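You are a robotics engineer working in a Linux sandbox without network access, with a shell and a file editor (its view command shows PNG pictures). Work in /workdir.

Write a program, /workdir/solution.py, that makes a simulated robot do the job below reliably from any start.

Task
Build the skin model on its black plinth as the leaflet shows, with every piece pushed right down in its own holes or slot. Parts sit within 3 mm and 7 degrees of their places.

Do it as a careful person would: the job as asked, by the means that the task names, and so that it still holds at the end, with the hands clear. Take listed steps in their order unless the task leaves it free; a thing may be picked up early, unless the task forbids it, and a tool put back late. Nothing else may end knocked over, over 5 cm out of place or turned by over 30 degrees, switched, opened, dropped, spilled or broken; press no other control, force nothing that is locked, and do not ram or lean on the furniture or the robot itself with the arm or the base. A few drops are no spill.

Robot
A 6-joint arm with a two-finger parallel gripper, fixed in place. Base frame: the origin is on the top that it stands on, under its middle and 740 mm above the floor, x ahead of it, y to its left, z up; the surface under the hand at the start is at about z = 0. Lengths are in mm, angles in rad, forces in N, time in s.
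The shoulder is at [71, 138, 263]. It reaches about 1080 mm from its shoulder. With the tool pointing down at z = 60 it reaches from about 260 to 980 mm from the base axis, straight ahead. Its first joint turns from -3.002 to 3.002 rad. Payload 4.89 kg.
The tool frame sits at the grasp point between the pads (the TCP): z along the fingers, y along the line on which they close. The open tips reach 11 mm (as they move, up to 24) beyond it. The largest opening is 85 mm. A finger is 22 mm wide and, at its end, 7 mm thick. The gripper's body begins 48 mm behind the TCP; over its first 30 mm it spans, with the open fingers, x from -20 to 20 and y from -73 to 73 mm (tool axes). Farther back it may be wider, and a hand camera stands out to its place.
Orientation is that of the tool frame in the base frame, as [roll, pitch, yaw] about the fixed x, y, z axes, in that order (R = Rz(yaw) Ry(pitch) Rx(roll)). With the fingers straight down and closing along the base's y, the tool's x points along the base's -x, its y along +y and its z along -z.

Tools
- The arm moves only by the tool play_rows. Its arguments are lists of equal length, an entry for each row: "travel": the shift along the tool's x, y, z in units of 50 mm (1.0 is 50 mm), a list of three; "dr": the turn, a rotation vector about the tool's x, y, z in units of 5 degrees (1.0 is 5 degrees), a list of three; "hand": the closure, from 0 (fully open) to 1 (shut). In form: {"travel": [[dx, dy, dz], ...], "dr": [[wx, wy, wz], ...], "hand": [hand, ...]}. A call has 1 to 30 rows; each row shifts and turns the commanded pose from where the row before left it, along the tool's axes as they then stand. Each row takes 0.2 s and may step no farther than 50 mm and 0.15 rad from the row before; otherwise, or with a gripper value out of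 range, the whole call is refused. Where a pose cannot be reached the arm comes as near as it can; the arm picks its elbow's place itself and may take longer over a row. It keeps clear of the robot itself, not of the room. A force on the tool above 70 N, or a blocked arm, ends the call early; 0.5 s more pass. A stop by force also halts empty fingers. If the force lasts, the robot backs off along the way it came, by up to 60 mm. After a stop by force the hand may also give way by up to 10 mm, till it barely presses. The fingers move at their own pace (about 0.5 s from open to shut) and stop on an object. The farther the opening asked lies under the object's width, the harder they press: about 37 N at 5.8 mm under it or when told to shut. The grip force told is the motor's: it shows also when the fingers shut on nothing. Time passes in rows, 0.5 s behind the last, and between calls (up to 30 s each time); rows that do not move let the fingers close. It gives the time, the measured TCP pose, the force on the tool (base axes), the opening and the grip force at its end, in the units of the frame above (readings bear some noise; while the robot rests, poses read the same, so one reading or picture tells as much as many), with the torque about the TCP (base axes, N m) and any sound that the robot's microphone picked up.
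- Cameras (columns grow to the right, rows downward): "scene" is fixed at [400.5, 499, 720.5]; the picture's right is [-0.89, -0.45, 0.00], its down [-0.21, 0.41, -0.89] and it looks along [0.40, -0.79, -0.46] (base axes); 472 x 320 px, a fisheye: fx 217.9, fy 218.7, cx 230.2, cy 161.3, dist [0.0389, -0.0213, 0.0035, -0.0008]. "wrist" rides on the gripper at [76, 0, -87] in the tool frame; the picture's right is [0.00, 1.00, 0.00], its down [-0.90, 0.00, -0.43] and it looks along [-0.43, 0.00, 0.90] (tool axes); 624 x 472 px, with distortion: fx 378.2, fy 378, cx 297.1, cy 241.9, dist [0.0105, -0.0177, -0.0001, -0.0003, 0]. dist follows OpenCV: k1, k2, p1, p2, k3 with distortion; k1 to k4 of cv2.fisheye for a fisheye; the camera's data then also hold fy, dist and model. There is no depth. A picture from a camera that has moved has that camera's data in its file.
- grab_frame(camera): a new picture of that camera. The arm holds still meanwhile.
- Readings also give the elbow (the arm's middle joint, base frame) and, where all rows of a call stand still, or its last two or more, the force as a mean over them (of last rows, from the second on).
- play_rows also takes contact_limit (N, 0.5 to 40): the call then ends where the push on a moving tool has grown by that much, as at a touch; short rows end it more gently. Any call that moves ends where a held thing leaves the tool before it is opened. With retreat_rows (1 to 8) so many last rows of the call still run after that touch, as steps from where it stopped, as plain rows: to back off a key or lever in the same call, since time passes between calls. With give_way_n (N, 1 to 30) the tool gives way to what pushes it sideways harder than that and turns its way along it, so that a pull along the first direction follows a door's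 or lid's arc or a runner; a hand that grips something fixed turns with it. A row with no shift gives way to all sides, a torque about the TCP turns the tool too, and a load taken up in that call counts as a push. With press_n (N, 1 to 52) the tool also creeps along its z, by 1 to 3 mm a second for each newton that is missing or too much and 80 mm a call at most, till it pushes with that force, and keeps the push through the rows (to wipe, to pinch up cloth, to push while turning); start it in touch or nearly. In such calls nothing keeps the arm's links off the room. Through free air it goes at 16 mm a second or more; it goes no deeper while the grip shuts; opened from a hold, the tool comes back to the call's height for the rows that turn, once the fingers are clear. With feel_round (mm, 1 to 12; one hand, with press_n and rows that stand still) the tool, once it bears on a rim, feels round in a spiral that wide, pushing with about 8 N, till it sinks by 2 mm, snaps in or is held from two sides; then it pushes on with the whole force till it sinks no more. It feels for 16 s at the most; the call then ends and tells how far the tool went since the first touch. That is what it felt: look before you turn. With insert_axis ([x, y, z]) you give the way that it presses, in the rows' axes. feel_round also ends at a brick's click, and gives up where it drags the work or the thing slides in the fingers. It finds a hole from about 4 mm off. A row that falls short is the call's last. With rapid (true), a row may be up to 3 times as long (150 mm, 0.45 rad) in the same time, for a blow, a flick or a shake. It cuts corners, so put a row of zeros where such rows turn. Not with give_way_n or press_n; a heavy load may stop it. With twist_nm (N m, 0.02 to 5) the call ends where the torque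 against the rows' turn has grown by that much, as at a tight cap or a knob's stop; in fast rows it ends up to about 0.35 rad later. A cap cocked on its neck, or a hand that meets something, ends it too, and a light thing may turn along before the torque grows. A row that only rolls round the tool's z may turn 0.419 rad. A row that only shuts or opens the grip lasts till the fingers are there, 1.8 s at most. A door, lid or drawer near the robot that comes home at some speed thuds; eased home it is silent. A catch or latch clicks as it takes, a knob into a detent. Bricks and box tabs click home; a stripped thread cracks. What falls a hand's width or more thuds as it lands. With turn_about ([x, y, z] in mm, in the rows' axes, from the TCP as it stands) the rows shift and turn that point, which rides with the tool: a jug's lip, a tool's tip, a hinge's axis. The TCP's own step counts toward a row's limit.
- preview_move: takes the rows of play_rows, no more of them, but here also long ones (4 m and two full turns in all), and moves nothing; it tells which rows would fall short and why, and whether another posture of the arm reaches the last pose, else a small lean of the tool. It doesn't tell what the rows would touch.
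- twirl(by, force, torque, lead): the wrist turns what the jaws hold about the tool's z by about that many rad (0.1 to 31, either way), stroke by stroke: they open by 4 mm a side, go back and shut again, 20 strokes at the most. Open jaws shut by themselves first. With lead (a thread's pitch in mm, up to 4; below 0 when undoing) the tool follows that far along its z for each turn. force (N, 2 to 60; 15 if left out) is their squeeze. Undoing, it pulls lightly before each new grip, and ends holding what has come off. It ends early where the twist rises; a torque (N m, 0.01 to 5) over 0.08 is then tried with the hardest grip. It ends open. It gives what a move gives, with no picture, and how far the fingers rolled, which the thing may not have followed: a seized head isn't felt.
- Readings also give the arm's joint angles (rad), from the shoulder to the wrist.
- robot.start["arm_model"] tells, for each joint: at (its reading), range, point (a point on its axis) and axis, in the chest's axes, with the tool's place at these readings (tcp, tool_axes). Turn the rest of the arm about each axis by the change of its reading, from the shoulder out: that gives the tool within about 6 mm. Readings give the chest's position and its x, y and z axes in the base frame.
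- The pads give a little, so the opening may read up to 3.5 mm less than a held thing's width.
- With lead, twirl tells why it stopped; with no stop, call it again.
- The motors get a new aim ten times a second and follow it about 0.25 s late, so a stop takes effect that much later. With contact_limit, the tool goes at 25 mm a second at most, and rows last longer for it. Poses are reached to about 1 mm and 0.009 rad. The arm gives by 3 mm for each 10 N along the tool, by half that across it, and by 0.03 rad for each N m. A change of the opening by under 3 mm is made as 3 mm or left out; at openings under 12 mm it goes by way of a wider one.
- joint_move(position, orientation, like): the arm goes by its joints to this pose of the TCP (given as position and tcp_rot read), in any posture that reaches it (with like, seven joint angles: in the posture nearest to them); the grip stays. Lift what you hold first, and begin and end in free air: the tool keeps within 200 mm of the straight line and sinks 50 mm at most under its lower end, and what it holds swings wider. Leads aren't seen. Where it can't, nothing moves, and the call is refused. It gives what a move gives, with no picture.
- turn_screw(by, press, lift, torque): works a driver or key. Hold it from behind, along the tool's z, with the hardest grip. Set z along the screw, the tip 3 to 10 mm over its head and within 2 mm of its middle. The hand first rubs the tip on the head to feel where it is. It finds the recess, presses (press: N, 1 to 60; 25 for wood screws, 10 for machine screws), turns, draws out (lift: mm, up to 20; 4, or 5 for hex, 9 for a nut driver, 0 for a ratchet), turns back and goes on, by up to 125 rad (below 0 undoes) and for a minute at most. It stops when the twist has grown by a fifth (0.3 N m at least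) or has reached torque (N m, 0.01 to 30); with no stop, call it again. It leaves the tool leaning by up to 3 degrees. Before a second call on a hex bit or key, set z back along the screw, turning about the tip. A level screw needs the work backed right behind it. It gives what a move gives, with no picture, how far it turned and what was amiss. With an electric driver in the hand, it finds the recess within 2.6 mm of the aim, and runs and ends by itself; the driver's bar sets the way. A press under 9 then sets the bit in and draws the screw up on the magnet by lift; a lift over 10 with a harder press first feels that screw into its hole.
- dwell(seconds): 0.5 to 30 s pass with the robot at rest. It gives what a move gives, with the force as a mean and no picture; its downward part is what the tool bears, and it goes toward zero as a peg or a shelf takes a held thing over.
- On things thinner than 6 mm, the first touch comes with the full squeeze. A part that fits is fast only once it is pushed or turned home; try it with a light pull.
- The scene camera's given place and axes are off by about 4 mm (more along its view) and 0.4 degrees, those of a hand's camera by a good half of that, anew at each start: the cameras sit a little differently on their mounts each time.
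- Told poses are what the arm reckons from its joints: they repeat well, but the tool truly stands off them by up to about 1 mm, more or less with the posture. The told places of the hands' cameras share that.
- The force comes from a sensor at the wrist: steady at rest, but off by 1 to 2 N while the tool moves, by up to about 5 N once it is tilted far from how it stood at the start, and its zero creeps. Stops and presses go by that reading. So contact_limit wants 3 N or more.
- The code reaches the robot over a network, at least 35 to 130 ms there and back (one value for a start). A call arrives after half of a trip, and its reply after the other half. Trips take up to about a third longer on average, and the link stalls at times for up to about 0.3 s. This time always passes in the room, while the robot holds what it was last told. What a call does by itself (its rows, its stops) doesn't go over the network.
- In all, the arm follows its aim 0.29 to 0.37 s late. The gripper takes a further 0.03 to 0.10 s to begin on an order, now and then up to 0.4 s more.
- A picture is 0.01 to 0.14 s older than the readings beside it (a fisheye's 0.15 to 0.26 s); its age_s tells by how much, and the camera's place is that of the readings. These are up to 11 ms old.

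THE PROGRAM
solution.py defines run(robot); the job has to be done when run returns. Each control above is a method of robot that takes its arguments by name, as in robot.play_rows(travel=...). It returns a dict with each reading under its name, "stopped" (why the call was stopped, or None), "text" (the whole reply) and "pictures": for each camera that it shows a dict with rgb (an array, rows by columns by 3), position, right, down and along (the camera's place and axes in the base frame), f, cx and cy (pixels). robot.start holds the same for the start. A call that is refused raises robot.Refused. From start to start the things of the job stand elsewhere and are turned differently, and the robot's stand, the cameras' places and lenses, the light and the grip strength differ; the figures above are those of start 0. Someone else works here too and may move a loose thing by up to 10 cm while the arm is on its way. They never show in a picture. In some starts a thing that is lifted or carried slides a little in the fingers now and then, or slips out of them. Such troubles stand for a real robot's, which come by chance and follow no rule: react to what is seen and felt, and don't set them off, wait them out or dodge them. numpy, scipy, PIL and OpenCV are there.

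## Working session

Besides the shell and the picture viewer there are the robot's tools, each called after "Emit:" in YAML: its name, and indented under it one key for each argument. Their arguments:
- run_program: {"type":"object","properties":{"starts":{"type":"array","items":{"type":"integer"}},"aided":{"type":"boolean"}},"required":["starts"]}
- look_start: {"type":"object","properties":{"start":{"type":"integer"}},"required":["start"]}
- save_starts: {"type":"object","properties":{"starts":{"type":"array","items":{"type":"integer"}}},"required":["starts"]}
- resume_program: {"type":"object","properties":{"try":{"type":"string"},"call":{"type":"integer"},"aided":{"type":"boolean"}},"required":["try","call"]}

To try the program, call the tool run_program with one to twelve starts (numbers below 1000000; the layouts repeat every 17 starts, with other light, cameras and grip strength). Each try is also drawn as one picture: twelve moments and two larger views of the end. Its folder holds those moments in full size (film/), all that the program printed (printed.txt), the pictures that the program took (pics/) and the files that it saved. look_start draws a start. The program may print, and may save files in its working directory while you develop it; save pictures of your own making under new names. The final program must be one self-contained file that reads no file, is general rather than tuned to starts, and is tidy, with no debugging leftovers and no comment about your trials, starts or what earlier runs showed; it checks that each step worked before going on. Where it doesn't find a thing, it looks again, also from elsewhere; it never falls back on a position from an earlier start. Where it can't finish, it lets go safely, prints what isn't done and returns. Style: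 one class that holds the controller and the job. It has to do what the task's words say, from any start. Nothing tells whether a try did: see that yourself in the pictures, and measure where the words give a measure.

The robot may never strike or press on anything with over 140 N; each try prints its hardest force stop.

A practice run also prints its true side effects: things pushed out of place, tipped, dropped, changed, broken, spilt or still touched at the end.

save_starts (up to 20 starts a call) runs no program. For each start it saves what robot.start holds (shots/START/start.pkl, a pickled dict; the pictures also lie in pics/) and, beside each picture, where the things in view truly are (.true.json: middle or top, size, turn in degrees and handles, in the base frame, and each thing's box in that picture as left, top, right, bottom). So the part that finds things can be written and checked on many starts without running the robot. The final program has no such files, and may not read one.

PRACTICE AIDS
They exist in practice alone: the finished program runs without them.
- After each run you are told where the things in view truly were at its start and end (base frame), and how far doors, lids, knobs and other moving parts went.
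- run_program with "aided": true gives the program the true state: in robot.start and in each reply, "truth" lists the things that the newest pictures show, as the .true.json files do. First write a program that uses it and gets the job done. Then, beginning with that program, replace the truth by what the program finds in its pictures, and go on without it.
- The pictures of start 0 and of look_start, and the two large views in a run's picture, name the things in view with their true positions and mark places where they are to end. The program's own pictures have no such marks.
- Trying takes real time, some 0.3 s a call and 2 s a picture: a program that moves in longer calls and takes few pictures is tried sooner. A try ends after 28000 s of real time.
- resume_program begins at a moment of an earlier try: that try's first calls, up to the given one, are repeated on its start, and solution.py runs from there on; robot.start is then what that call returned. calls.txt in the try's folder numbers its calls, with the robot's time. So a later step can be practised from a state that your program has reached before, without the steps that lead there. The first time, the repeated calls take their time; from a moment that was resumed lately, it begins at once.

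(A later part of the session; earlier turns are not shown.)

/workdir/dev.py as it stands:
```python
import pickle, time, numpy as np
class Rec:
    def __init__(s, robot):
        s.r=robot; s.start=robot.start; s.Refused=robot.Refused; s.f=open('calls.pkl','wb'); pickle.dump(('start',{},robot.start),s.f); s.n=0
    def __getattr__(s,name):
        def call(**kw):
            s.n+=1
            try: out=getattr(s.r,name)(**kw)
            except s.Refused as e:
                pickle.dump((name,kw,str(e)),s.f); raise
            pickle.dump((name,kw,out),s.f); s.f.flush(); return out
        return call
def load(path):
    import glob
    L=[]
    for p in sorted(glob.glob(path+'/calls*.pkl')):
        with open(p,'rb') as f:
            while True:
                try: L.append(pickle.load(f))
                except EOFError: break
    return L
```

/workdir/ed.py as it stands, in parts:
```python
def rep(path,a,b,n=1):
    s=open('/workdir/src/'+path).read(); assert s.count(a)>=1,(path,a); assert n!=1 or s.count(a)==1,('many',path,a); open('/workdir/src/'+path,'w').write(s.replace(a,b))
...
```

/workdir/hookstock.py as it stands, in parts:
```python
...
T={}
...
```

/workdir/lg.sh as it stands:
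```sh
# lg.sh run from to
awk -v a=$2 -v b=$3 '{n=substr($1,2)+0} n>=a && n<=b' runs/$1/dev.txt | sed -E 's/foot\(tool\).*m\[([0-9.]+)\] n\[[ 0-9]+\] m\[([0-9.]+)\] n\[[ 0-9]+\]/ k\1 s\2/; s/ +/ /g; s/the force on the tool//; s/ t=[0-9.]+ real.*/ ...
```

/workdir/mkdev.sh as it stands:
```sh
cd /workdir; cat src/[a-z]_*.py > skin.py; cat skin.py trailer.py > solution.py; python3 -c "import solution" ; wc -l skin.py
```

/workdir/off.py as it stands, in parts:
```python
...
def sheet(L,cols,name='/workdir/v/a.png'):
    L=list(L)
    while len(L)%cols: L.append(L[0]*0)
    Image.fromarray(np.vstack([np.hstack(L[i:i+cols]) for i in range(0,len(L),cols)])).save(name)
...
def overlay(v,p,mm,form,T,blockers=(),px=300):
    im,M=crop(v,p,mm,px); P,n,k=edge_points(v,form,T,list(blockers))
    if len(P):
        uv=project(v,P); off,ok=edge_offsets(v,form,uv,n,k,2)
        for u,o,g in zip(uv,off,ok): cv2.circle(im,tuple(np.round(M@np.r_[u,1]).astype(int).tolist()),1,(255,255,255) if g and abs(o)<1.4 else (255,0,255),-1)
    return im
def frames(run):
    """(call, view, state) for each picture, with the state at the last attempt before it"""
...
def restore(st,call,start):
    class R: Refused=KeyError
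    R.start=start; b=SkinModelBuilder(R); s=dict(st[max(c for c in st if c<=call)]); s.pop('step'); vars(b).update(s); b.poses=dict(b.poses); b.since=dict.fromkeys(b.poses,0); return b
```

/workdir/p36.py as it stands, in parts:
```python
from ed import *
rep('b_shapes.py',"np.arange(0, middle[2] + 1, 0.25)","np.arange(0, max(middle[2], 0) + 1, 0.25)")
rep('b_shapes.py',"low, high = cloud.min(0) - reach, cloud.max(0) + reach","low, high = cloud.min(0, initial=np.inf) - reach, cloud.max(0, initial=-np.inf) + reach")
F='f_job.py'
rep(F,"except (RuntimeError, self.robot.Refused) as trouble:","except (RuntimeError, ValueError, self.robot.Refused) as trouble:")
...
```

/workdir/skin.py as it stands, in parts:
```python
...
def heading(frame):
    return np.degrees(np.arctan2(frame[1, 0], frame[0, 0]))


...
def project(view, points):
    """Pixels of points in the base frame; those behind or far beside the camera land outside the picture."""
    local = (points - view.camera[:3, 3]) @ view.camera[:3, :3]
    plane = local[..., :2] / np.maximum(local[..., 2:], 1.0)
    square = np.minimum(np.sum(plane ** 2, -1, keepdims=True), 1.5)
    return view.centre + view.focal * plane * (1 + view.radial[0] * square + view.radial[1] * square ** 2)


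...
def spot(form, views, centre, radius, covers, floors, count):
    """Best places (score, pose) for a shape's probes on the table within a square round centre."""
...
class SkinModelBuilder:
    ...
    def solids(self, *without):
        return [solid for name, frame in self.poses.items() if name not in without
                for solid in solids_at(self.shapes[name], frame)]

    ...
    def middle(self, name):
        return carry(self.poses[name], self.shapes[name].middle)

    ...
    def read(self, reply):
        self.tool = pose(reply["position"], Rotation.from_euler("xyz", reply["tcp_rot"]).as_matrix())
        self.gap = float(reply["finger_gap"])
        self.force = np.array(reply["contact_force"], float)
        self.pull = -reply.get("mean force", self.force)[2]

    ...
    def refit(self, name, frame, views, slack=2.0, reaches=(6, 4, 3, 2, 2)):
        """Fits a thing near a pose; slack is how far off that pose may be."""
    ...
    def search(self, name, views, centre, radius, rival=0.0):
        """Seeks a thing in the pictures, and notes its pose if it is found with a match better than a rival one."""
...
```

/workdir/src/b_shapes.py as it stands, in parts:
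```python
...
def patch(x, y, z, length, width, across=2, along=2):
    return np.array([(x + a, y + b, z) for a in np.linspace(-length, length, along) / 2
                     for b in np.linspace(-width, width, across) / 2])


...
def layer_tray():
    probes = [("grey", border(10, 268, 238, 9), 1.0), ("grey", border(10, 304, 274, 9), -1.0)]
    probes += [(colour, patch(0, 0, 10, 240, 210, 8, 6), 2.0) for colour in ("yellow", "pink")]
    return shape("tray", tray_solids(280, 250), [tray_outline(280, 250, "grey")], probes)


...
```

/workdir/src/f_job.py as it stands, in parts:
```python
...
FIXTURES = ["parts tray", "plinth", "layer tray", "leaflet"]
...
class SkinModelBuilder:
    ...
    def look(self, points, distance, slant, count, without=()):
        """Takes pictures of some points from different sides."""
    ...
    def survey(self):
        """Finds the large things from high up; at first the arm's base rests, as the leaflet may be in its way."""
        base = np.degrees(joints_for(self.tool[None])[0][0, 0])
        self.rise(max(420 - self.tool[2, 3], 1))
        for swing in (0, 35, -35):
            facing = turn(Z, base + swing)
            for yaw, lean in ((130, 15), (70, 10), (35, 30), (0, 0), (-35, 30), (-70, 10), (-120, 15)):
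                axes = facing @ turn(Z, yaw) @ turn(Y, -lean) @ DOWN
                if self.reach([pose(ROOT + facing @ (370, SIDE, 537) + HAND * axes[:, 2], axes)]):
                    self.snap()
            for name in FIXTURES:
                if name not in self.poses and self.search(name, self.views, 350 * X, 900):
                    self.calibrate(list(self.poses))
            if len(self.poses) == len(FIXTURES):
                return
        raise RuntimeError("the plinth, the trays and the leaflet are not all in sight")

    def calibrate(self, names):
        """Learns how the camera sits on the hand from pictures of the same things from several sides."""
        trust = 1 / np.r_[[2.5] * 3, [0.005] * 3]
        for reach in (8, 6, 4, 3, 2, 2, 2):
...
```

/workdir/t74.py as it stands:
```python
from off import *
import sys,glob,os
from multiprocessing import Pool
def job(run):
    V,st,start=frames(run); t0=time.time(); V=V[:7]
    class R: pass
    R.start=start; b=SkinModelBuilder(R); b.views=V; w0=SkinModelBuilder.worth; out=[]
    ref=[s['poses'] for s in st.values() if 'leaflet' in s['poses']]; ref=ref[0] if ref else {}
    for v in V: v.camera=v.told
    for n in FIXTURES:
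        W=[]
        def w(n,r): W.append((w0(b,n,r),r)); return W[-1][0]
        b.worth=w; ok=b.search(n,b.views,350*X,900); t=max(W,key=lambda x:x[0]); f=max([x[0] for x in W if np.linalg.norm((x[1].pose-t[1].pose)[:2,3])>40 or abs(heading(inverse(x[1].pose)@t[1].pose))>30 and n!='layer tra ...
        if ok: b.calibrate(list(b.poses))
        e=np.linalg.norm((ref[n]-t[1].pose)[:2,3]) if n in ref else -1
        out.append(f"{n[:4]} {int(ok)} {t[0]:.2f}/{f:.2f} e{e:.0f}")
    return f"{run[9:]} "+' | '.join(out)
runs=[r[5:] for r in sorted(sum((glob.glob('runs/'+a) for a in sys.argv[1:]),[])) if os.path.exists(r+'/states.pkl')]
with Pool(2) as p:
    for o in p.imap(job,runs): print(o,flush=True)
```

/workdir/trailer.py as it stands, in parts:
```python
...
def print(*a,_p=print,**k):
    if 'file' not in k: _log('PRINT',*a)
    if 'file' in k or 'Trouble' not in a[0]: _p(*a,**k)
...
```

Emit:
run_program:
  starts: [2001,2002,2003,2004,2005,2006,2007,2008,2009,2010,2011,2012]
  aided: true

```text
start 2001: the program ran to its end; ended at 184 s after 74 calls; force stops 0; side effects: none; picture: runs/027_start2001/film.png
truly, at the start (base frame, mm): skin model plinth middle [553.0, -1.0, 50.0], turned -95.0 degrees; fat layer middle [262.0, -156.0, 19.0], turned 45.0 degrees; dermis layer middle [320.0, -215.0, 24.0], turned 45.0 degrees; epidermis layer middle [378.0, -274.0, 11.0], turned 45.0 degrees; model artery middle [815.0, 190.0, 21.0], turned 45.0 degrees; model sweat gland middle [761.0, 146.0, 23.0], turned -89.0 degrees; model mole middle [667.0, 137.0, 17.0], turned -121.0 degrees; model hair middle [633.0, 216.0, 57.0], turned 45.0 degrees; model hair middle [658.0, 241.0, 57.0], turned 45.0 degrees; model hair middle [682.0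, 265.0, 57.0], turned 45.0 degrees; epidermis name tab middle [709.0, 232.0, 22.0], turned 45.0 degrees; dermis name tab middle [755.0, 277.0, 22.0], turned 45.0 degrees; fat name tab middle [663.0, 186.0, 22.0], turned 45.0 degrees; skin model leaflet middle [334.0, 232.0, 133.0], turned 43.0 degrees
truly, at the end (base frame, mm): skin model plinth middle [553.0, -1.0, 50.0], turned -95.0 degrees; fat layer middle [262.0, -156.0, 19.0], turned 45.0 degrees; dermis layer middle [320.0, -215.0, 24.0], turned 45.0 degrees; epidermis layer middle [378.0, -274.0, 11.0], turned 45.0 degrees; skin model leaflet middle [335.0, 231.0, 133.0], turned 43.0 degrees

start 2002: the program ran to its end; ended at 173 s after 74 calls; force stops 0; side effects: none; picture: runs/027_start2002/film.png
truly, at the start (base frame, mm): skin model plinth middle [576.0, 17.0, 50.0], turned 125.0 degrees; fat layer middle [293.0, -122.0, 19.0], turned 38.0 degrees; dermis layer middle [344.0, -188.0, 24.0], turned 38.0 degrees; epidermis layer middle [394.0, -254.0, 11.0], turned 38.0 degrees; model vein middle [887.0, 264.0, 15.0], turned 12.0 degrees; model sweat gland middle [704.0, 121.0, 23.0], turned -125.0 degrees; model mole middle [784.0, 136.0, 13.0], turned -134.0 degrees; model oil gland middle [852.0, 307.0, 18.0], turned -4.0 degrees; model hair middle [633.0, 216.0, 57.0], turned 45.0 degrees; model hair middle [658.0, 241.0, 57.0], turned 45.0 degrees; model hair middle [682.0, 265.0, 57.0], turned 45.0 degrees; epidermis name tab middle [709.0, 232.0, 22.0], turned 45.0 degrees; dermis name tab middle [755.0, 277.0, 22.0], turned 45.0 degrees; fat name tab middle [663.0, 186.0, 22.0], turned 45.0 degrees; skin model leaflet middle [331.0, 225.0, 133.0],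 turned 53.0 degrees; layer tray middle [344.0, -188.0, 7.0], turned 38.0 degrees
truly, at the end (base frame, mm): skin model plinth middle [576.0, 17.0, 50.0], turned 125.0 degrees; fat layer middle [293.0, -122.0, 19.0], turned 38.0 degrees; dermis layer middle [344.0, -188.0, 24.0], turned 38.0 degrees; epidermis layer middle [394.0, -254.0, 11.0], turned 38.0 degrees; model nerve ending middle [725.0, 390.0, 20.0], turned 129.0 degrees; model hair middle [633.0, 216.0, 57.0], turned 45.0 degrees; model hair middle [658.0, 241.0, 57.0], turned 45.0 degrees; skin model leaflet middle [329.0, 226.0, 133.0], turned 52.0 degrees

start 2003: the program ran to its end; ended at 177 s after 80 calls; force stops 0; side effects: none; picture: runs/027_start2003/film.png
truly, at the start (base frame, mm): skin model plinth middle [573.0, -30.0, 50.0], turned 127.0 degrees; fat layer middle [296.0, -173.0, 19.0], turned 44.0 degrees; dermis layer middle [354.0, -233.0, 24.0], turned 44.0 degrees; epidermis layer middle [459.0, -243.0, 11.0], turned 55.0 degrees; model artery middle [954.0, 216.0, 15.0], turned 97.0 degrees; model vein middle [873.0, 307.0, 15.0], turned -26.0 degrees; model sweat gland middle [817.0, 105.0, 13.0], turned -131.0 degrees; model mole middle [775.0, 87.0, 17.0], turned 15.0 degrees; model oil gland middle [754.0, 263.0, 22.0], turned 61.0 degrees; model nerve ending middle [921.0, 261.0, 20.0], turned 147.0 degrees; model hair middle [671.0, 173.0, 57.0], turned 45.0 degrees; model hair middle [696.0, 198.0, 57.0], turned 45.0 degrees; model hair middle [720.0, 223.0, 57.0], turned 45.0 degrees; epidermis name tab middle [747.0, 189.0, 22.0], turned 45.0 degrees; dermis name tab middle [793.0, 235.0, 22.0], turned 45.0 degrees; fat name tab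 middle [702.0, 143.0, 22.0], turned 45.0 degrees
truly, at the end (base frame, mm): skin model plinth middle [573.0, -30.0, 50.0], turned 127.0 degrees; fat layer middle [296.0, -173.0, 19.0], turned 44.0 degrees; dermis layer middle [354.0, -233.0, 24.0], turned 44.0 degrees; epidermis layer middle [459.0, -243.0, 11.0], turned 55.0 degrees; model artery middle [954.0, 216.0, 15.0], turned 97.0 degrees; skin model leaflet middle [391.0, 214.0, 133.0], turned 38.0 degrees

start 2004: the program ran to its end; ended at 173 s after 73 calls; force stops 0; side effects: none; picture: runs/027_start2004/film.png
truly, at the start (base frame, mm): skin model plinth middle [552.0, -5.0, 50.0], turned -92.0 degrees; fat layer middle [295.0, -182.0, 19.0], turned 45.0 degrees; dermis layer middle [354.0, -240.0, 24.0], turned 45.0 degrees; epidermis layer middle [379.0, -335.0, 11.0], turned 39.0 degrees; model artery middle [916.0, 167.0, 20.0], turned 136.0 degrees; model vein middle [896.0, 284.0, 15.0], turned -26.0 degrees; model sweat gland middle [787.0, 58.0, 23.0], turned 77.0 degrees; model mole middle [845.0, 114.0, 12.0], turned -130.0 degrees; model hair middle [676.0, 178.0, 57.0], turned 46.0 degrees; model hair middle [700.0, 203.0, 57.0], turned 46.0 degrees; epidermis name tab middle [752.0, 195.0, 22.0], turned 46.0 degrees; dermis name tab middle [797.0, 241.0, 22.0], turned 46.0 degrees; fat name tab middle [707.0, 148.0, 22.0], turned 46.0 degrees; skin model leaflet middle [374.0, 191.0, 133.0], turned 46.0 degrees; layer tray middle [354.0, -240.0, 7.0], turned 45.0 degrees; model parts tray middle [779.0, 176.0, 18.0], turned 46.0 degrees
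truly, at the end (base frame, mm): skin model plinth middle [552.0, -5.0, 50.0], turned -92.0 degrees; fat layer middle [295.0, -182.0, 19.0], turned 45.0 degrees; dermis layer middle [354.0, -240.0, 24.0], turned 45.0 degrees; epidermis layer middle [379.0, -335.0, 11.0], turned 39.0 degrees; model artery middle [916.0, 167.0, 20.0], turned 136.0 degrees; model sweat gland middle [787.0, 58.0, 23.0], turned 77.0 degrees; skin model leaflet middle [374.0, 192.0, 133.0], turned 45.0 degrees

start 2005: the program ran to its end; ended at 104 s after 44 calls; force stops 0; side effects: none; picture: runs/027_start2005/film.png
truly, at the start (base frame, mm): skin model plinth middle [416.0, -421.0, 50.0], turned -174.0 degrees; model artery middle [492.0, -90.0, 21.0], turned 90.0 degrees; model vein middle [413.0, 4.0, 6.0], turned -81.0 degrees; model sweat gland middle [487.0, -190.0, 23.0], turned -119.0 degrees; model mole middle [435.0, -153.0, 19.0], turned 90.0 degrees; model nerve ending middle [516.0, 12.0, 20.0], turned 94.0 degrees; model hair middle [345.0, -200.0, 57.0], turned 90.0 degrees; model hair middle [345.0, -165.0, 57.0], turned 90.0 degrees; model hair middle [345.0, -130.0, 57.0], turned 90.0 degrees; epidermis name tab middle [388.0, -135.0, 22.0], turned 90.0 degrees; fat name tab middle [388.0, -200.0, 22.0], turned 90.0 degrees; model parts tray middle [420.0, -130.0, 18.0], turned 90.0 degrees
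truly, at the end (base frame, mm): skin model plinth middle [416.0, -421.0, 50.0], turned -174.0 degrees; model vein middle [413.0, 4.0, 6.0], turned -81.0 degrees; model sweat gland middle [487.0, -190.0, 23.0], turned -119.0 degrees; model mole middle [435.0, -153.0, 19.0], turned 90.0 degrees; model hair middle [345.0, -200.0, 57.0], turned 90.0 degrees; model hair middle [345.0, -165.0, 57.0], turned 90.0 degrees; model hair middle [345.0, -130.0, 57.0], turned 90.0 degrees; epidermis name tab middle [388.0, -135.0, 22.0], turned 90.0 degrees; fat name tab middle [388.0, -200.0, 22.0], turned 90.0 degrees; model parts tray middle [420.0, -130.0, 18.0], turned 90.0 degrees; skin model leaflet middle [128.0, -424.0, 133.0], turned 84.0 degrees

start 2006: the program ran to its end; ended at 162 s after 73 calls; force stops 0; side effects: none; picture: runs/027_start2006/film.png
truly, at the start (base frame, mm): skin model plinth middle [616.0, 31.0, 50.0], turned -48.0 degrees; fat layer middle [300.0, -180.0, 19.0], turned 45.0 degrees; dermis layer middle [359.0, -238.0, 24.0], turned 45.0 degrees; epidermis layer middle [418.0, -297.0, 11.0], turned 45.0 degrees; model artery middle [780.0, 288.0, 19.0], turned -14.0 degrees; model vein middle [859.0, 248.0, 17.0], turned -52.0 degrees; model sweat gland middle [821.0, 104.0, 23.0], turned -175.0 degrees; model mole middle [750.0, 88.0, 17.0], turned 66.0 degrees; model oil gland middle [834.0, 187.0, 24.0], turned -90.0 degrees; model nerve ending middle [718.0, 295.0, 20.0], turned 41.0 degrees; model hair middle [668.0, 180.0, 57.0], turned 45.0 degrees; model hair middle [693.0, 205.0, 57.0], turned 45.0 degrees; model hair middle [718.0, 230.0, 57.0], turned 45.0 degrees; epidermis name tab middle [745.0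, 196.0, 22.0], turned 45.0 degrees; dermis name tab middle [791.0, 242.0, 22.0], turned 45.0 degrees; fat name tab middle [699.0, 150.0, 22.0], turned 45.0 degrees
truly, at the end (base frame, mm): skin model plinth middle [616.0, 31.0, 50.0], turned -48.0 degrees; fat layer middle [300.0, -180.0, 19.0], turned 45.0 degrees; dermis layer middle [359.0, -238.0, 24.0], turned 45.0 degrees; epidermis layer middle [418.0, -297.0, 11.0], turned 45.0 degrees; model hair middle [668.0, 180.0, 57.0], turned 45.0 degrees; skin model leaflet middle [389.0, 211.0, 133.0], turned 38.0 degrees; model parts tray middle [771.0, 177.0, 18.0], turned 45.0 degrees

start 2007: the program ran to its end; ended at 167 s after 74 calls; force stops 0; side effects: none; picture: runs/027_start2007/film.png
truly, at the start (base frame, mm): skin model plinth middle [532.0, 10.0, 50.0], turned 127.0 degrees; fat layer middle [268.0, -128.0, 19.0], turned 41.0 degrees; dermis layer middle [322.0, -190.0, 24.0], turned 41.0 degrees; epidermis layer middle [377.0, -253.0, 11.0], turned 41.0 degrees; model artery middle [815.0, 190.0, 21.0], turned 45.0 degrees; model vein middle [853.0, 319.0, 15.0], turned 24.0 degrees; model sweat gland middle [774.0, 119.0, 23.0], turned -13.0 degrees; model mole middle [784.0, 158.0, 17.0], turned 92.0 degrees; model oil gland middle [660.0, 331.0, 8.0], turned -135.0 degrees; model nerve ending middle [747.0, 343.0, 24.0], turned -141.0 degrees; model hair middle [633.0, 216.0, 57.0], turned 45.0 degrees; model hair middle [658.0, 240.0, 57.0], turned 45.0 degrees; model hair middle [682.0, 265.0, 57.0], turned 45.0 degrees; epidermis name tab middle [709.0, 231.0, 22.0], turned 45.0 degrees; dermis name tab middle [755.0, 277.0, 22.0], turned 45.0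 degrees; fat name tab middle [663.0, 185.0, 22.0], turned 45.0 degrees
truly, at the end (base frame, mm): skin model plinth middle [532.0, 10.0, 50.0], turned 127.0 degrees; fat layer middle [268.0, -128.0, 19.0], turned 41.0 degrees; dermis layer middle [322.0, -190.0, 24.0], turned 41.0 degrees; epidermis layer middle [377.0, -253.0, 11.0], turned 41.0 degrees; model artery middle [815.0, 190.0, 21.0], turned 45.0 degrees; model vein middle [853.0, 319.0, 15.0], turned 24.0 degrees; model sweat gland middle [774.0, 119.0, 23.0], turned -13.0 degrees; model oil gland middle [660.0, 331.0, 8.0], turned -135.0 degrees; model nerve ending middle [747.0, 343.0, 24.0], turned -141.0 degrees; model hair middle [658.0, 240.0, 57.0], turned 45.0 degrees; model hair middle [682.0, 265.0, 57.0], turned 45.0 degrees; epidermis name tab middle [709.0, 231.0, 22.0], turned 45.0 degrees; dermis name tab middle [755.0, 277.0, 22.0], turned 45.0 degrees; fat name tab middle [663.0, 185.0, 22.0], turned 45.0 degrees; skin model leaflet middle [321.0, 219.0, 133.0], turned 41.0 degrees

start 2008: the program ran to its end; ended at 171 s after 74 calls; force stops 0; side effects: none; picture: runs/027_start2008/film.png
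truly, at the start (base frame, mm): skin model plinth middle [611.0, 13.0, 50.0], turned 82.0 degrees; fat layer middle [747.0, -271.0, 19.0], turned 135.0 degrees; dermis layer middle [806.0, -212.0, 24.0], turned 135.0 degrees; epidermis layer middle [865.0, -154.0, 11.0], turned 135.0 degrees; model artery middle [308.0, 344.0, 15.0], turned -65.0 degrees; model vein middle [433.0, 283.0, 21.0], turned 4.0 degrees; model sweat gland middle [460.0, 213.0, 23.0], turned 57.0 degrees; model oil gland middle [196.0, 251.0, 18.0], turned 19.0 degrees; model nerve ending middle [268.0, 187.0, 24.0], turned -44.0 degrees; model hair middle [376.0, 96.0, 57.0], turned 133.0 degrees; model hair middle [352.0, 122.0, 57.0], turned 133.0 degrees; model hair middle [328.0, 147.0, 57.0], turned 133.0 degrees; epidermis name tab middle [363.0, 173.0, 22.0], turned 133.0 degrees; dermis name tab middle [319.0, 221.0, 22.0], turned 133.0 degrees; fat name tab middle [407.0, 125.0, 22.0], turned 133.0 degrees; skin model leaflet middle [394.0, -215.0, 133.0], turned 132.0 degrees
truly, at the end (base frame, mm): skin model plinth middle [611.0, 13.0, 50.0], turned 82.0 degrees; fat layer middle [747.0, -271.0, 19.0], turned 135.0 degrees; dermis layer middle [806.0, -212.0, 24.0], turned 135.0 degrees; epidermis layer middle [865.0, -154.0, 11.0], turned 135.0 degrees; model artery middle [308.0, 344.0, 15.0], turned -65.0 degrees; model vein middle [433.0, 283.0, 21.0], turned 4.0 degrees; model sweat gland middle [460.0, 213.0, 23.0], turned 57.0 degrees; model oil gland middle [196.0, 251.0, 18.0], turned 19.0 degrees; model nerve ending middle [268.0, 187.0, 24.0], turned -44.0 degrees; model hair middle [376.0, 96.0, 57.0], turned 133.0 degrees; model hair middle [352.0, 122.0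, 57.0], turned 133.0 degrees; model hair middle [328.0, 147.0, 57.0], turned 133.0 degrees; epidermis name tab middle [363.0, 173.0, 22.0], turned 133.0 degrees; dermis name tab middle [319.0, 221.0, 22.0], turned 133.0 degrees; fat name tab middle [407.0, 125.0, 22.0], turned 133.0 degrees; skin model leaflet middle [393.0, -217.0, 133.0], turned 132.0 degrees

start 2009: the program ran to its end; ended at 159 s after 73 calls; force stops 0; side effects: none; picture: runs/027_start2009/film.png
truly, at the start (base frame, mm): skin model plinth middle [561.0, -4.0, 50.0], turned 132.0 degrees; fat layer middle [342.0, -121.0, 19.0], turned 46.0 degrees; dermis layer middle [402.0, -178.0, 24.0], turned 46.0 degrees; epidermis layer middle [502.0, -186.0, 11.0], turned 35.0 degrees; model artery middle [805.0, 325.0, 6.0], turned -166.0 degrees; model vein middle [883.0, 287.0, 15.0], turned -119.0 degrees; model oil gland middle [822.0, 183.0, 24.0], turned 147.0 degrees; model nerve ending middle [921.0, 229.0, 20.0], turned -170.0 degrees; model hair middle [712.0, 233.0, 57.0], turned 44.0 degrees; epidermis name tab middle [739.0, 198.0, 22.0], turned 44.0 degrees; dermis name tab middle [785.0, 243.0, 22.0], turned 44.0 degrees; skin model leaflet middle [390.0, 218.0, 133.0], turned 51.0 degrees
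truly, at the end (base frame, mm): skin model plinth middle [561.0, -4.0, 50.0], turned 132.0 degrees; fat layer middle [342.0, -121.0, 19.0], turned 46.0 degrees; dermis layer middle [402.0, -178.0, 24.0], turned 46.0 degrees; epidermis layer middle [502.0, -186.0, 11.0], turned 35.0 degrees; skin model leaflet middle [390.0, 219.0, 133.0], turned 51.0 degrees

start 2010: the program ran to its end; ended at 182 s after 88 calls; force stops 0; side effects: none; picture: runs/027_start2010/film.png
truly, at the start (base frame, mm): skin model plinth middle [560.0, -40.0, 50.0], turned 122.0 degrees; fat layer middle [293.0, -188.0, 19.0], turned 48.0 degrees; dermis layer middle [355.0, -244.0, 24.0], turned 48.0 degrees; epidermis layer middle [417.0, -299.0, 11.0], turned 48.0 degrees; model sweat gland middle [814.0, 108.0, 12.0], turned 39.0 degrees; model mole middle [776.0, 82.0, 17.0], turned -176.0 degrees; model hair middle [668.0, 180.0, 57.0], turned 45.0 degrees; model hair middle [693.0, 205.0, 57.0], turned 45.0 degrees; layer tray middle [355.0, -244.0, 7.0], turned 48.0 degrees
truly, at the end (base frame, mm): skin model plinth middle [560.0, -40.0, 50.0], turned 122.0 degrees; fat layer middle [293.0, -188.0, 19.0], turned 48.0 degrees; dermis layer middle [355.0, -244.0, 24.0], turned 48.0 degrees; epidermis layer middle [417.0, -299.0, 11.0], turned 48.0 degrees; model nerve ending middle [734.0, 272.0, 24.0], turned -87.0 degrees; model hair middle [668.0, 180.0, 57.0], turned 45.0 degrees; model hair middle [693.0, 205.0, 57.0], turned 45.0 degrees; model hair middle [718.0, 230.0, 57.0], turned 45.0 degrees; skin model leaflet middle [426.0, 247.0, 133.0], turned 44.0 degrees; model parts tray middle [771.0, 177.0, 18.0], turned 45.0 degrees

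start 2011: the program ran to its end; ended at 231 s after 117 calls; force stops 0; side effects: none; picture: runs/027_start2011/film.png
truly, at the start (base frame, mm): skin model plinth middle [407.0, -438.0, 50.0], turned -170.0 degrees; fat layer middle [333.0, -723.0, 19.0], turned 91.0 degrees; dermis layer middle [416.0, -721.0, 24.0], turned 91.0 degrees; epidermis layer middle [499.0, -719.0, 11.0], turned 91.0 degrees; model artery middle [474.0, -104.0, 21.0], turned -12.0 degrees; model vein middle [442.0, 26.0, 15.0], turned 70.0 degrees; model sweat gland middle [518.0, -209.0, 23.0], turned 139.0 degrees; model mole middle [472.0, -219.0, 17.0], turned -63.0 degrees; model oil gland middle [361.0, -91.0, 22.0], turned -104.0 degrees; model nerve ending middle [435.0, -59.0, 26.0], turned 90.0 degrees; model hair middle [345.0, -200.0, 57.0], turned 90.0 degrees; model hair middle [345.0, -165.0, 57.0], turned 90.0 degrees; model hair middle [345.0, -130.0, 57.0], turned 90.0 degrees; fat name tab middle [388.0, -200.0, 22.0], turned 90.0 degrees; model parts tray middle [420.0, -130.0, 18.0], turned 90.0 degrees
truly, at the end (base frame, mm): skin model plinth middle [407.0, -438.0, 50.0], turned -170.0 degrees; fat layer middle [333.0, -723.0, 19.0], turned 91.0 degrees; dermis layer middle [416.0, -721.0, 24.0], turned 91.0 degrees; epidermis layer middle [499.0, -719.0, 11.0], turned 91.0 degrees; model vein middle [442.0, 26.0, 15.0], turned 70.0 degrees; model sweat gland middle [518.0, -209.0, 23.0], turned 139.0 degrees; model mole middle [472.0, -219.0, 17.0], turned -63.0 degrees; model oil gland middle [361.0, -91.0, 22.0], turned -104.0 degrees; model nerve ending middle [435.0, -59.0, 26.0], turned 90.0 degrees; model hair middle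 [345.0, -200.0, 57.0], turned 90.0 degrees; model hair middle [345.0, -165.0, 57.0], turned 90.0 degrees; model hair middle [345.0, -130.0, 57.0], turned 90.0 degrees; epidermis name tab middle [388.0, -135.0, 22.0], turned 90.0 degrees; fat name tab middle [388.0, -200.0, 22.0], turned 90.0 degrees; model parts tray middle [420.0, -130.0, 18.0], turned 90.0 degrees; skin model leaflet middle [121.0, -434.0, 133.0], turned 93.0 degrees

start 2012: the program ran to its end; ended at 165 s after 73 calls; force stops 0; side effects: none; picture: runs/027_start2012/film.png
truly, at the start (base frame, mm): skin model plinth middle [567.0, 5.0, 50.0], turned 166.0 degrees; fat layer middle [305.0, -171.0, 19.0], turned 43.0 degrees; dermis layer middle [362.0, -232.0, 24.0], turned 43.0 degrees; epidermis layer middle [402.0, -314.0, 11.0], turned -138.0 degrees; model artery middle [761.0, 292.0, 19.0], turned -138.0 degrees; model vein middle [896.0, 181.0, 19.0], turned -150.0 degrees; model sweat gland middle [779.0, 98.0, 23.0], turned 14.0 degrees; model mole middle [691.0, 133.0, 16.0], turned -59.0 degrees; model oil gland middle [687.0, 326.0, 8.0], turned -143.0 degrees; model nerve ending middle [877.0, 275.0, 20.0], turned -23.0 degrees; model hair middle [658.0, 188.0, 57.0], turned 42.0 degrees; model hair middle [683.0, 211.0, 57.0], turned 42.0 degrees; model hair middle [709.0, 235.0, 57.0], turned 42.0 degrees; epidermis name tab middle [735.0, 200.0, 22.0], turned 42.0 degrees; dermis name tab middle [783.0, 244.0, 22.0], turned 42.0 degrees; fat name tab middle [686.0, 156.0, 22.0], turned 42.0 degrees
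truly, at the end (base frame, mm): skin model plinth middle [567.0, 5.0, 50.0], turned 166.0 degrees; fat layer middle [305.0, -171.0, 19.0], turned 43.0 degrees; dermis layer middle [362.0, -232.0, 24.0], turned 43.0 degrees; epidermis layer middle [402.0, -314.0, 11.0], turned -138.0 degrees; model artery middle [761.0, 292.0, 19.0], turned -138.0 degrees; model vein middle [896.0, 181.0, 19.0], turned -150.0 degrees; model sweat gland middle [779.0, 98.0, 23.0], turned 14.0 degrees; model mole middle [691.0, 133.0, 16.0], turned -59.0 degrees; model oil gland middle [687.0, 326.0, 8.0], turned -143.0 degrees; model nerve ending middle [877.0, 275.0, 20.0], turned -23.0 degrees; model hair middle [658.0, 188.0, 57.0], turned 42.0 degrees; model hair middle [683.0, 211.0, 57.0], turned 42.0 degrees; model hair middle [709.0, 235.0, 57.0], turned 42.0 degrees; epidermis name tab middle [735.0, 200.0, 22.0], turned 42.0 degrees; fat name tab middle [686.0, 156.0, 22.0], turned 42.0 degrees; skin model leaflet middle [373.0, 194.0, 133.0], turned 44.0 degrees
```

```bash
cd /workdir && python3 - <<'EOF'
import glob,re,numpy as np
for d in sorted(glob.glob('runs/027_*')):
    L=open(d+'/dev.txt').read().split('\n'); bad=[]; n=0
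    for l in L:
        m=re.search(r'STOCK (.*) ERR \[(.*)\] tilt (\d+)/(\d+)',l)
        if m:
            n+=1; e=np.array(m[2].split(),float); a,b=int(m[3]),int(m[4])
            if np.linalg.norm(e)>4 or abs(a-b)>12: bad.append(f"{m[1]} {e} {a}/{b}")
    print(d[14:],n,bad,[re.sub(' +',' ',l)[:60] for l in L if 'False' in l or 'PRINT' in l or 'Error' in l])
EOF
```

```text
2001 15 [] []
2002 15 [] []
2003 15 [] ['[54] search oil gland False best 0.00 (10s)']
2004 15 [] []
2005 15 [] []
2006 15 [] []
2007 15 [] []
2008 15 [] []
2009 15 [] []
2010 15 [] ['[15] search layer tray False best 0.50 ']
2011 15 [] ['[15] search layer tray False best 0.33 (5s)', '[30] search layer tray False best 0.48 ', '[44] search layer tray False best 0.26 (12s)', '[44] PRINT Trouble: the plinth, the trays and the leaflet ar', '[60] search layer tray False best 0.28 (11s)', '[75] search layer tray False best 0.30 (31s)']
2012 15 [] []
```

```bash
cd /workdir && cat > t75.py <<'EOF'
from off import *
run='027_start2011'; V,st,start=frames(run); b=restore(st,10**6,start); n='layer tray'; form=b.shapes[n]; T=b.poses[n]; c=b.middle(n)
vs=[v for v in V if np.all(np.abs(project(v,c)-v.centre)<v.centre) and (c-v.camera[:3,3])@v.camera[:3,2]>0]
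print([(v.call,int(np.linalg.norm(v.camera[:3,3]-c)),round(b.refit(n,T,[v]).match,2)) for v in vs])
print([(round(s,2),p[:2,3].astype(int),round(heading(p))) for s,p in spot(form,V[:7],350*X,900,[],(0,),4)],T[:2,3],heading(T))
sheet([overlay(v,c,420,form,T,b.solids(n),380) for v in vs[:2]+vs[-9:-7]],4)
EOF
rm -f v/a.png; python3 t75.py; grep -n "layer tray" runs/027_start2011/dev.txt | cut -c1-120
```

```text
[(11, 924, np.float64(0.54)), (13, 970, np.float64(0.41)), (15, 948, np.float64(0.53)), (28, 1151, np.float64(0.95)), (30, 1139, np.float64(0.15)), (38, 838, np.float64(0.76)), (40, 774, np.float64(0.64)), (42, 806, np.float64(0.57)), (54, 838, np.float64(0.76)), (56, 774, np.float64(0.65)), (58, 807, np.float64(0.57)), (71, 924, np.float64(0.55)), (73, 970, np.float64(0.43)), (75, 948, np.float64(0.53)), (79, 778, np.float64(0.76)), (81, 742, np.float64(0.8)), (83, 797, np.float64(0.86)), (93, 683, np.float64(0.64)), (95, 311, np.float64(0.77)), (97, 311, np.float64(0.88)), (99, 310, np.float64(0.58)), (101, 307, np.float64(0.42)), (103, 312, np.float64(0.9)), (105, 307, np.float64(0.65)), (111, 842, np.float64(0.76))]
[(1.85, array([ 322, -736]), 0), (1.79, array([ 322, -772]), 0), (1.71, array([ 322, -808]), 0), (1.66, array([ 370, -736]), 180)] [ 415.34 -724.61] 91.37593328003281
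5:[15] search layer tray False  best 0.33 (5s)
8:[30] search layer tray False  best 0.48 
9:[44] search layer tray False  best 0.26 (12s)
11:[60] search layer tray False  best 0.28 (11s)
12:[75] search layer tray False  best 0.30 (31s)
13:[89] search layer tray True [ 414.5 -725.8    5.3] yaw 91.4 tilt 0.2 best 0.59 (31s)
20:[105] search layer tray True [ 414.8 -720.3    8.1] yaw 91.5 tilt 0.0 best 0.78 
```

View /workdir/v/a.png

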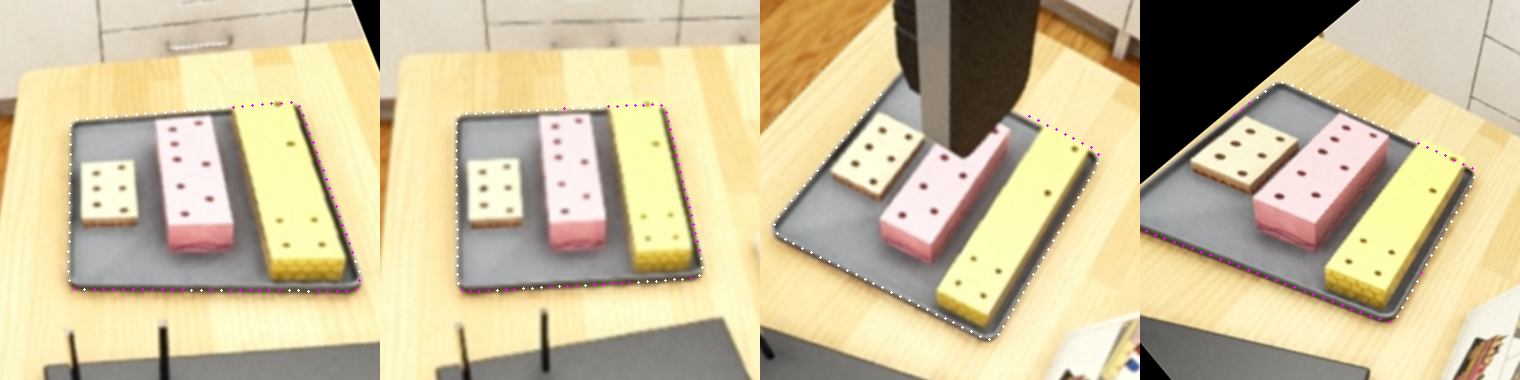

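```bash
cd /workdir && cat > p37.py <<'EOF'
from ed import *
rep('b_shapes.py','''    probes += [(colour, patch(0, 0, 10, 240, 210, 8, 6), 2.0) for colour in ("yellow", "pink")]
''','''    probes += [("pink", patch(0, 0, 44, 150, 36, 3, 6), 0.5), ("yellow", patch(0, 83, 34, 220, 36, 3, 8), 0.3)]
''')
F='f_job.py'
rep(F,'''            for name in FIXTURES:
                if name not in self.poses and self.search(name, self.views, 350 * X, 900):
                    self.calibrate(list(self.poses))
''','''            for name in FIXTURES:
                if name not in self.poses and self.search(name, self.views, 350 * X, 900):
                    self.calibrate(list(self.poses))
            for name in FIXTURES:
                if name not in self.poses and "leaflet" in self.poses:
                    likeliest = spot(self.shapes[name], self.views, 350 * X, 900, [], (0,), 1)[0][1][:3, 3]
                    views = self.look(likeliest[None], 420, 20, 3)
                    if views:
                        self.search(name, views, likeliest, 200)
''')
EOF
python3 p37.py; sh mkdev.sh; timeout 570 python3 t74.py '02[4-7]_*'
```

```text
1766 skin.py
45 part 1 0.57/0.32 e2 | plin 1 0.85/0.47 e2 | laye 1 0.81/0.00 e4 | leaf 1 0.89/0.24 e0
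50 part 1 0.50/0.28 e4 | plin 1 0.89/0.49 e3 | laye 1 0.84/0.00 e1 | leaf 1 0.71/0.23 e1
56 part 1 0.48/0.29 e1 | plin 1 0.60/0.37 e4 | laye 1 0.56/0.28 e8 | leaf 1 0.70/0.22 e4
59 part 1 0.56/0.34 e10 | plin 1 0.83/0.43 e1 | laye 1 0.55/0.18 e2 | leaf 1 0.74/0.13 e4
61 part 1 0.43/0.22 e4 | plin 1 0.64/0.34 e2 | laye 1 0.66/0.00 e0 | leaf 1 0.62/0.30 e2
69 part 1 0.38/0.24 e4 | plin 1 0.80/0.45 e1 | laye 1 0.62/0.00 e1 | leaf 1 0.82/0.23 e1
72 part 1 0.52/0.25 e3 | plin 1 0.75/0.35 e2 | laye 0 0.63/0.00 e2 | leaf 1 0.58/0.32 e2
1003 part 1 0.51/0.27 e2 | plin 1 0.76/0.44 e1 | laye 1 0.77/0.00 e2 | leaf 1 0.89/0.56 e0
1004 part 1 0.40/0.23 e2 | plin 1 0.89/0.46 e1 | laye 1 0.72/0.00 e2 | leaf 1 0.89/0.13 e0
1005 part 1 0.54/0.30 e4 | plin 1 0.80/0.43 e0 | laye 1 0.62/0.00 e0 | leaf 1 0.84/0.34 e1
1006 part 1 0.42/0.26 e1 | plin 1 0.87/0.41 e1 | laye 1 0.87/0.55 e0 | leaf 1 0.92/0.23 e0
1007 part 1 0.41/0.20 e6 | plin 1 0.79/0.40 e2 | laye 1 0.60/0.00 e1 | leaf 1 0.74/0.29 e2
1008 part 1 0.63/0.26 e2 | plin 1 0.74/0.46 e2 | laye 1 0.71/0.00 e4 | leaf 1 0.78/0.17 e3
1009 part 1 0.50/0.22 e2 | plin 1 0.87/0.33 e1 | laye 1 0.67/0.35 e1 | leaf 1 0.82/0.25 e0
1010 part 1 0.57/0.29 e2 | plin 1 0.92/0.46 e0 | laye 1 0.74/0.39 e1 | leaf 1 0.90/0.10 e1
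1011 part 1 0.66/0.29 e-1 | plin 1 0.80/0.41 e-1 | laye 0 0.49/0.00 e-1 | leaf 1 0.69/0.17 e-1
1012 part 1 0.48/0.23 e-1 | plin 1 0.58/0.36 e-1 | laye 1 0.64/0.32 e-1 | leaf 1 0.73/0.45 e-1
1013 part 1 0.62/0.26 e8 | plin 1 0.77/0.43 e3 | laye 1 0.67/0.00 e1 | leaf 0 0.42/0.35 e3
1014 part 1 0.65/0.20 e-1 | plin 1 0.81/0.38 e-1 | laye 1 0.69/0.00 e-1 | leaf 1 0.81/0.45 e-1
1015 part 1 0.53/0.28 e3 | plin 1 0.88/0.44 e0 | laye 1 0.74/0.39 e3 | leaf 1 0.91/0.56 e0
1016 part 1 0.62/0.27 e2 | plin 1 0.93/0.49 e0 | laye 1 0.84/0.41 e0 | leaf 1 0.89/0.17 e0
1017 part 1 0.48/0.30 e6 | plin 1 0.86/0.49 e1 | laye 1 0.78/0.00 e1 | leaf 1 0.78/0.25 e1
1018 part 1 0.46/0.26 e4 | plin 1 0.78/0.40 e1 | laye 1 0.58/0.33 e4 | leaf 1 0.77/0.19 e0
2001 part 1 0.44/0.22 e4 | plin 1 0.67/0.44 e0 | laye 1 0.75/0.32 e0 | leaf 1 0.70/0.41 e0
2002 part 1 0.48/0.20 e2 | plin 1 0.93/0.49 e0 | laye 1 0.82/0.36 e0 | leaf 1 0.86/0.14 e2
2003 part 1 0.61/0.30 e3 | plin 1 0.91/0.44 e0 | laye 1 0.72/0.37 e0 | leaf 1 0.91/0.11 e0
2004 part 1 0.56/0.32 e2 | plin 1 0.86/0.38 e0 | laye 1 0.74/0.31 e0 | leaf 1 0.88/0.23 e2
2005 part 1 0.75/0.41 e3 | plin 1 0.81/0.50 e2 | laye 1 0.70/0.00 e10 | leaf 1 0.78/0.32 e1
2006 part 1 0.56/0.30 e0 | plin 1 0.87/0.51 e0 | laye 1 0.75/0.40 e1 | leaf 1 0.86/0.54 e0
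2007 part 1 0.36/0.20 e4 | plin 1 0.89/0.44 e0 | laye 1 0.70/0.28 e1 | leaf 1 0.90/0.58 e1
2008 part 1 0.44/0.21 e3 | plin 1 0.65/0.35 e3 | laye 1 0.69/0.36 e1 | leaf 1 0.92/0.28 e1
2009 part 1 0.50/0.29 e4 | plin 1 0.83/0.45 e2 | laye 1 0.69/0.44 e2 | leaf 1 0.78/0.38 e0
2010 part 1 0.57/0.21 e8 | plin 1 0.73/0.38 e3 | laye 0 0.57/0.00 e1 | leaf 1 0.53/0.30 e0
2011 part 1 0.69/0.30 e2 | plin 1 0.73/0.43 e4 | laye 1 0.54/0.00 e-1 | leaf 1 0.78/0.47 e1
2012 part 1 0.54/0.29 e2 | plin 1 0.87/0.40 e1 | laye 1 0.83/0.39 e0 | leaf 1 0.88/0.24 e0
```

```bash
cd /workdir && sh mkdev.sh && for s in 1013 1015 1016 1017 1018; do echo == $s; grep -E "PRINT|False|feel_round" runs/026_start$s/dev.txt | sed -E 's/ +/ /g' | cut -c1-130; done
```

```text
1766 skin.py
== 1013
[334] PRINT Trouble: the fingers missed the nerve ending.
[385] rows {'press_n': 12, 'feel_round': 4} z 118.1 F [-1.1, -0.3, 1.3] gap 16.9 | row 5: it sank and bears again, or is h [ -1.1 
[593] PRINT The skin model is built.
== 1015
[210] rows {'press_n': 12, 'feel_round': 4} z 73.0 F [5.1, 8.1, 6.4] gap 54.0 | [ -1.2 0.6 -11. ]
[546] PRINT The skin model is built.
== 1016
[174] rows {'press_n': 12, 'feel_round': 4} z 73.9 F [0.5, -0.1, 0.2] gap 54.0 | row 5: it sank and bears again, or is h [ 1. -0.8
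[485] rows {'press_n': 12, 'feel_round': 4} z 57.2 F [-0.2, -0.2, 1.6] gap 46.0 | row 5: it sank and bears again, or is h [ -1.2 0
[516] rows {'press_n': 12, 'feel_round': 4} z 57.4 F [0.1, -0.1, 0.8] gap 46.0 | row 5: it sank and bears again, or is h [ -0.9 0.
[549] PRINT The skin model is built.
== 1017
[127] PRINT Trouble: the epidermis layer does not lie as it seemed to.
[314] rows {'press_n': 12, 'feel_round': 4} z 117.8 F [1.0, -0.5, 1.1] gap 16.3 | row 5: it sank and bears again, or is h [ -2.2 -
[503] rows {'press_n': 12, 'feel_round': 4} z 58.0 F [1.2, -0.5, 0.9] gap 46.0 | row 5: it sank and bears again, or is h [-1.7 -0.
[566] PRINT The skin model is built.
== 1018
[149] rows {'press_n': 12, 'feel_round': 4} z 110.6 F [0.1, 0.6, 2.3] gap 56.0 | row 5: it sank and bears again, or is h [-0.2 0.1
[186] rows {'press_n': 12, 'feel_round': 4} z 76.6 F [0.6, -0.9, 0.7] gap 54.0 | row 5: it sank and bears again, or is h [ 0. 1.1 
[282] search oil gland False best 0.76 
[343] search nerve ending False best 0.73 
[369] rows {'press_n': 12, 'feel_round': 4} z 116.7 F [0.0, -0.6, 1.7] gap 16.4 | row 5: it sank and bears again, or is h [ 3.1 1.
[585] PRINT The skin model is built.
```

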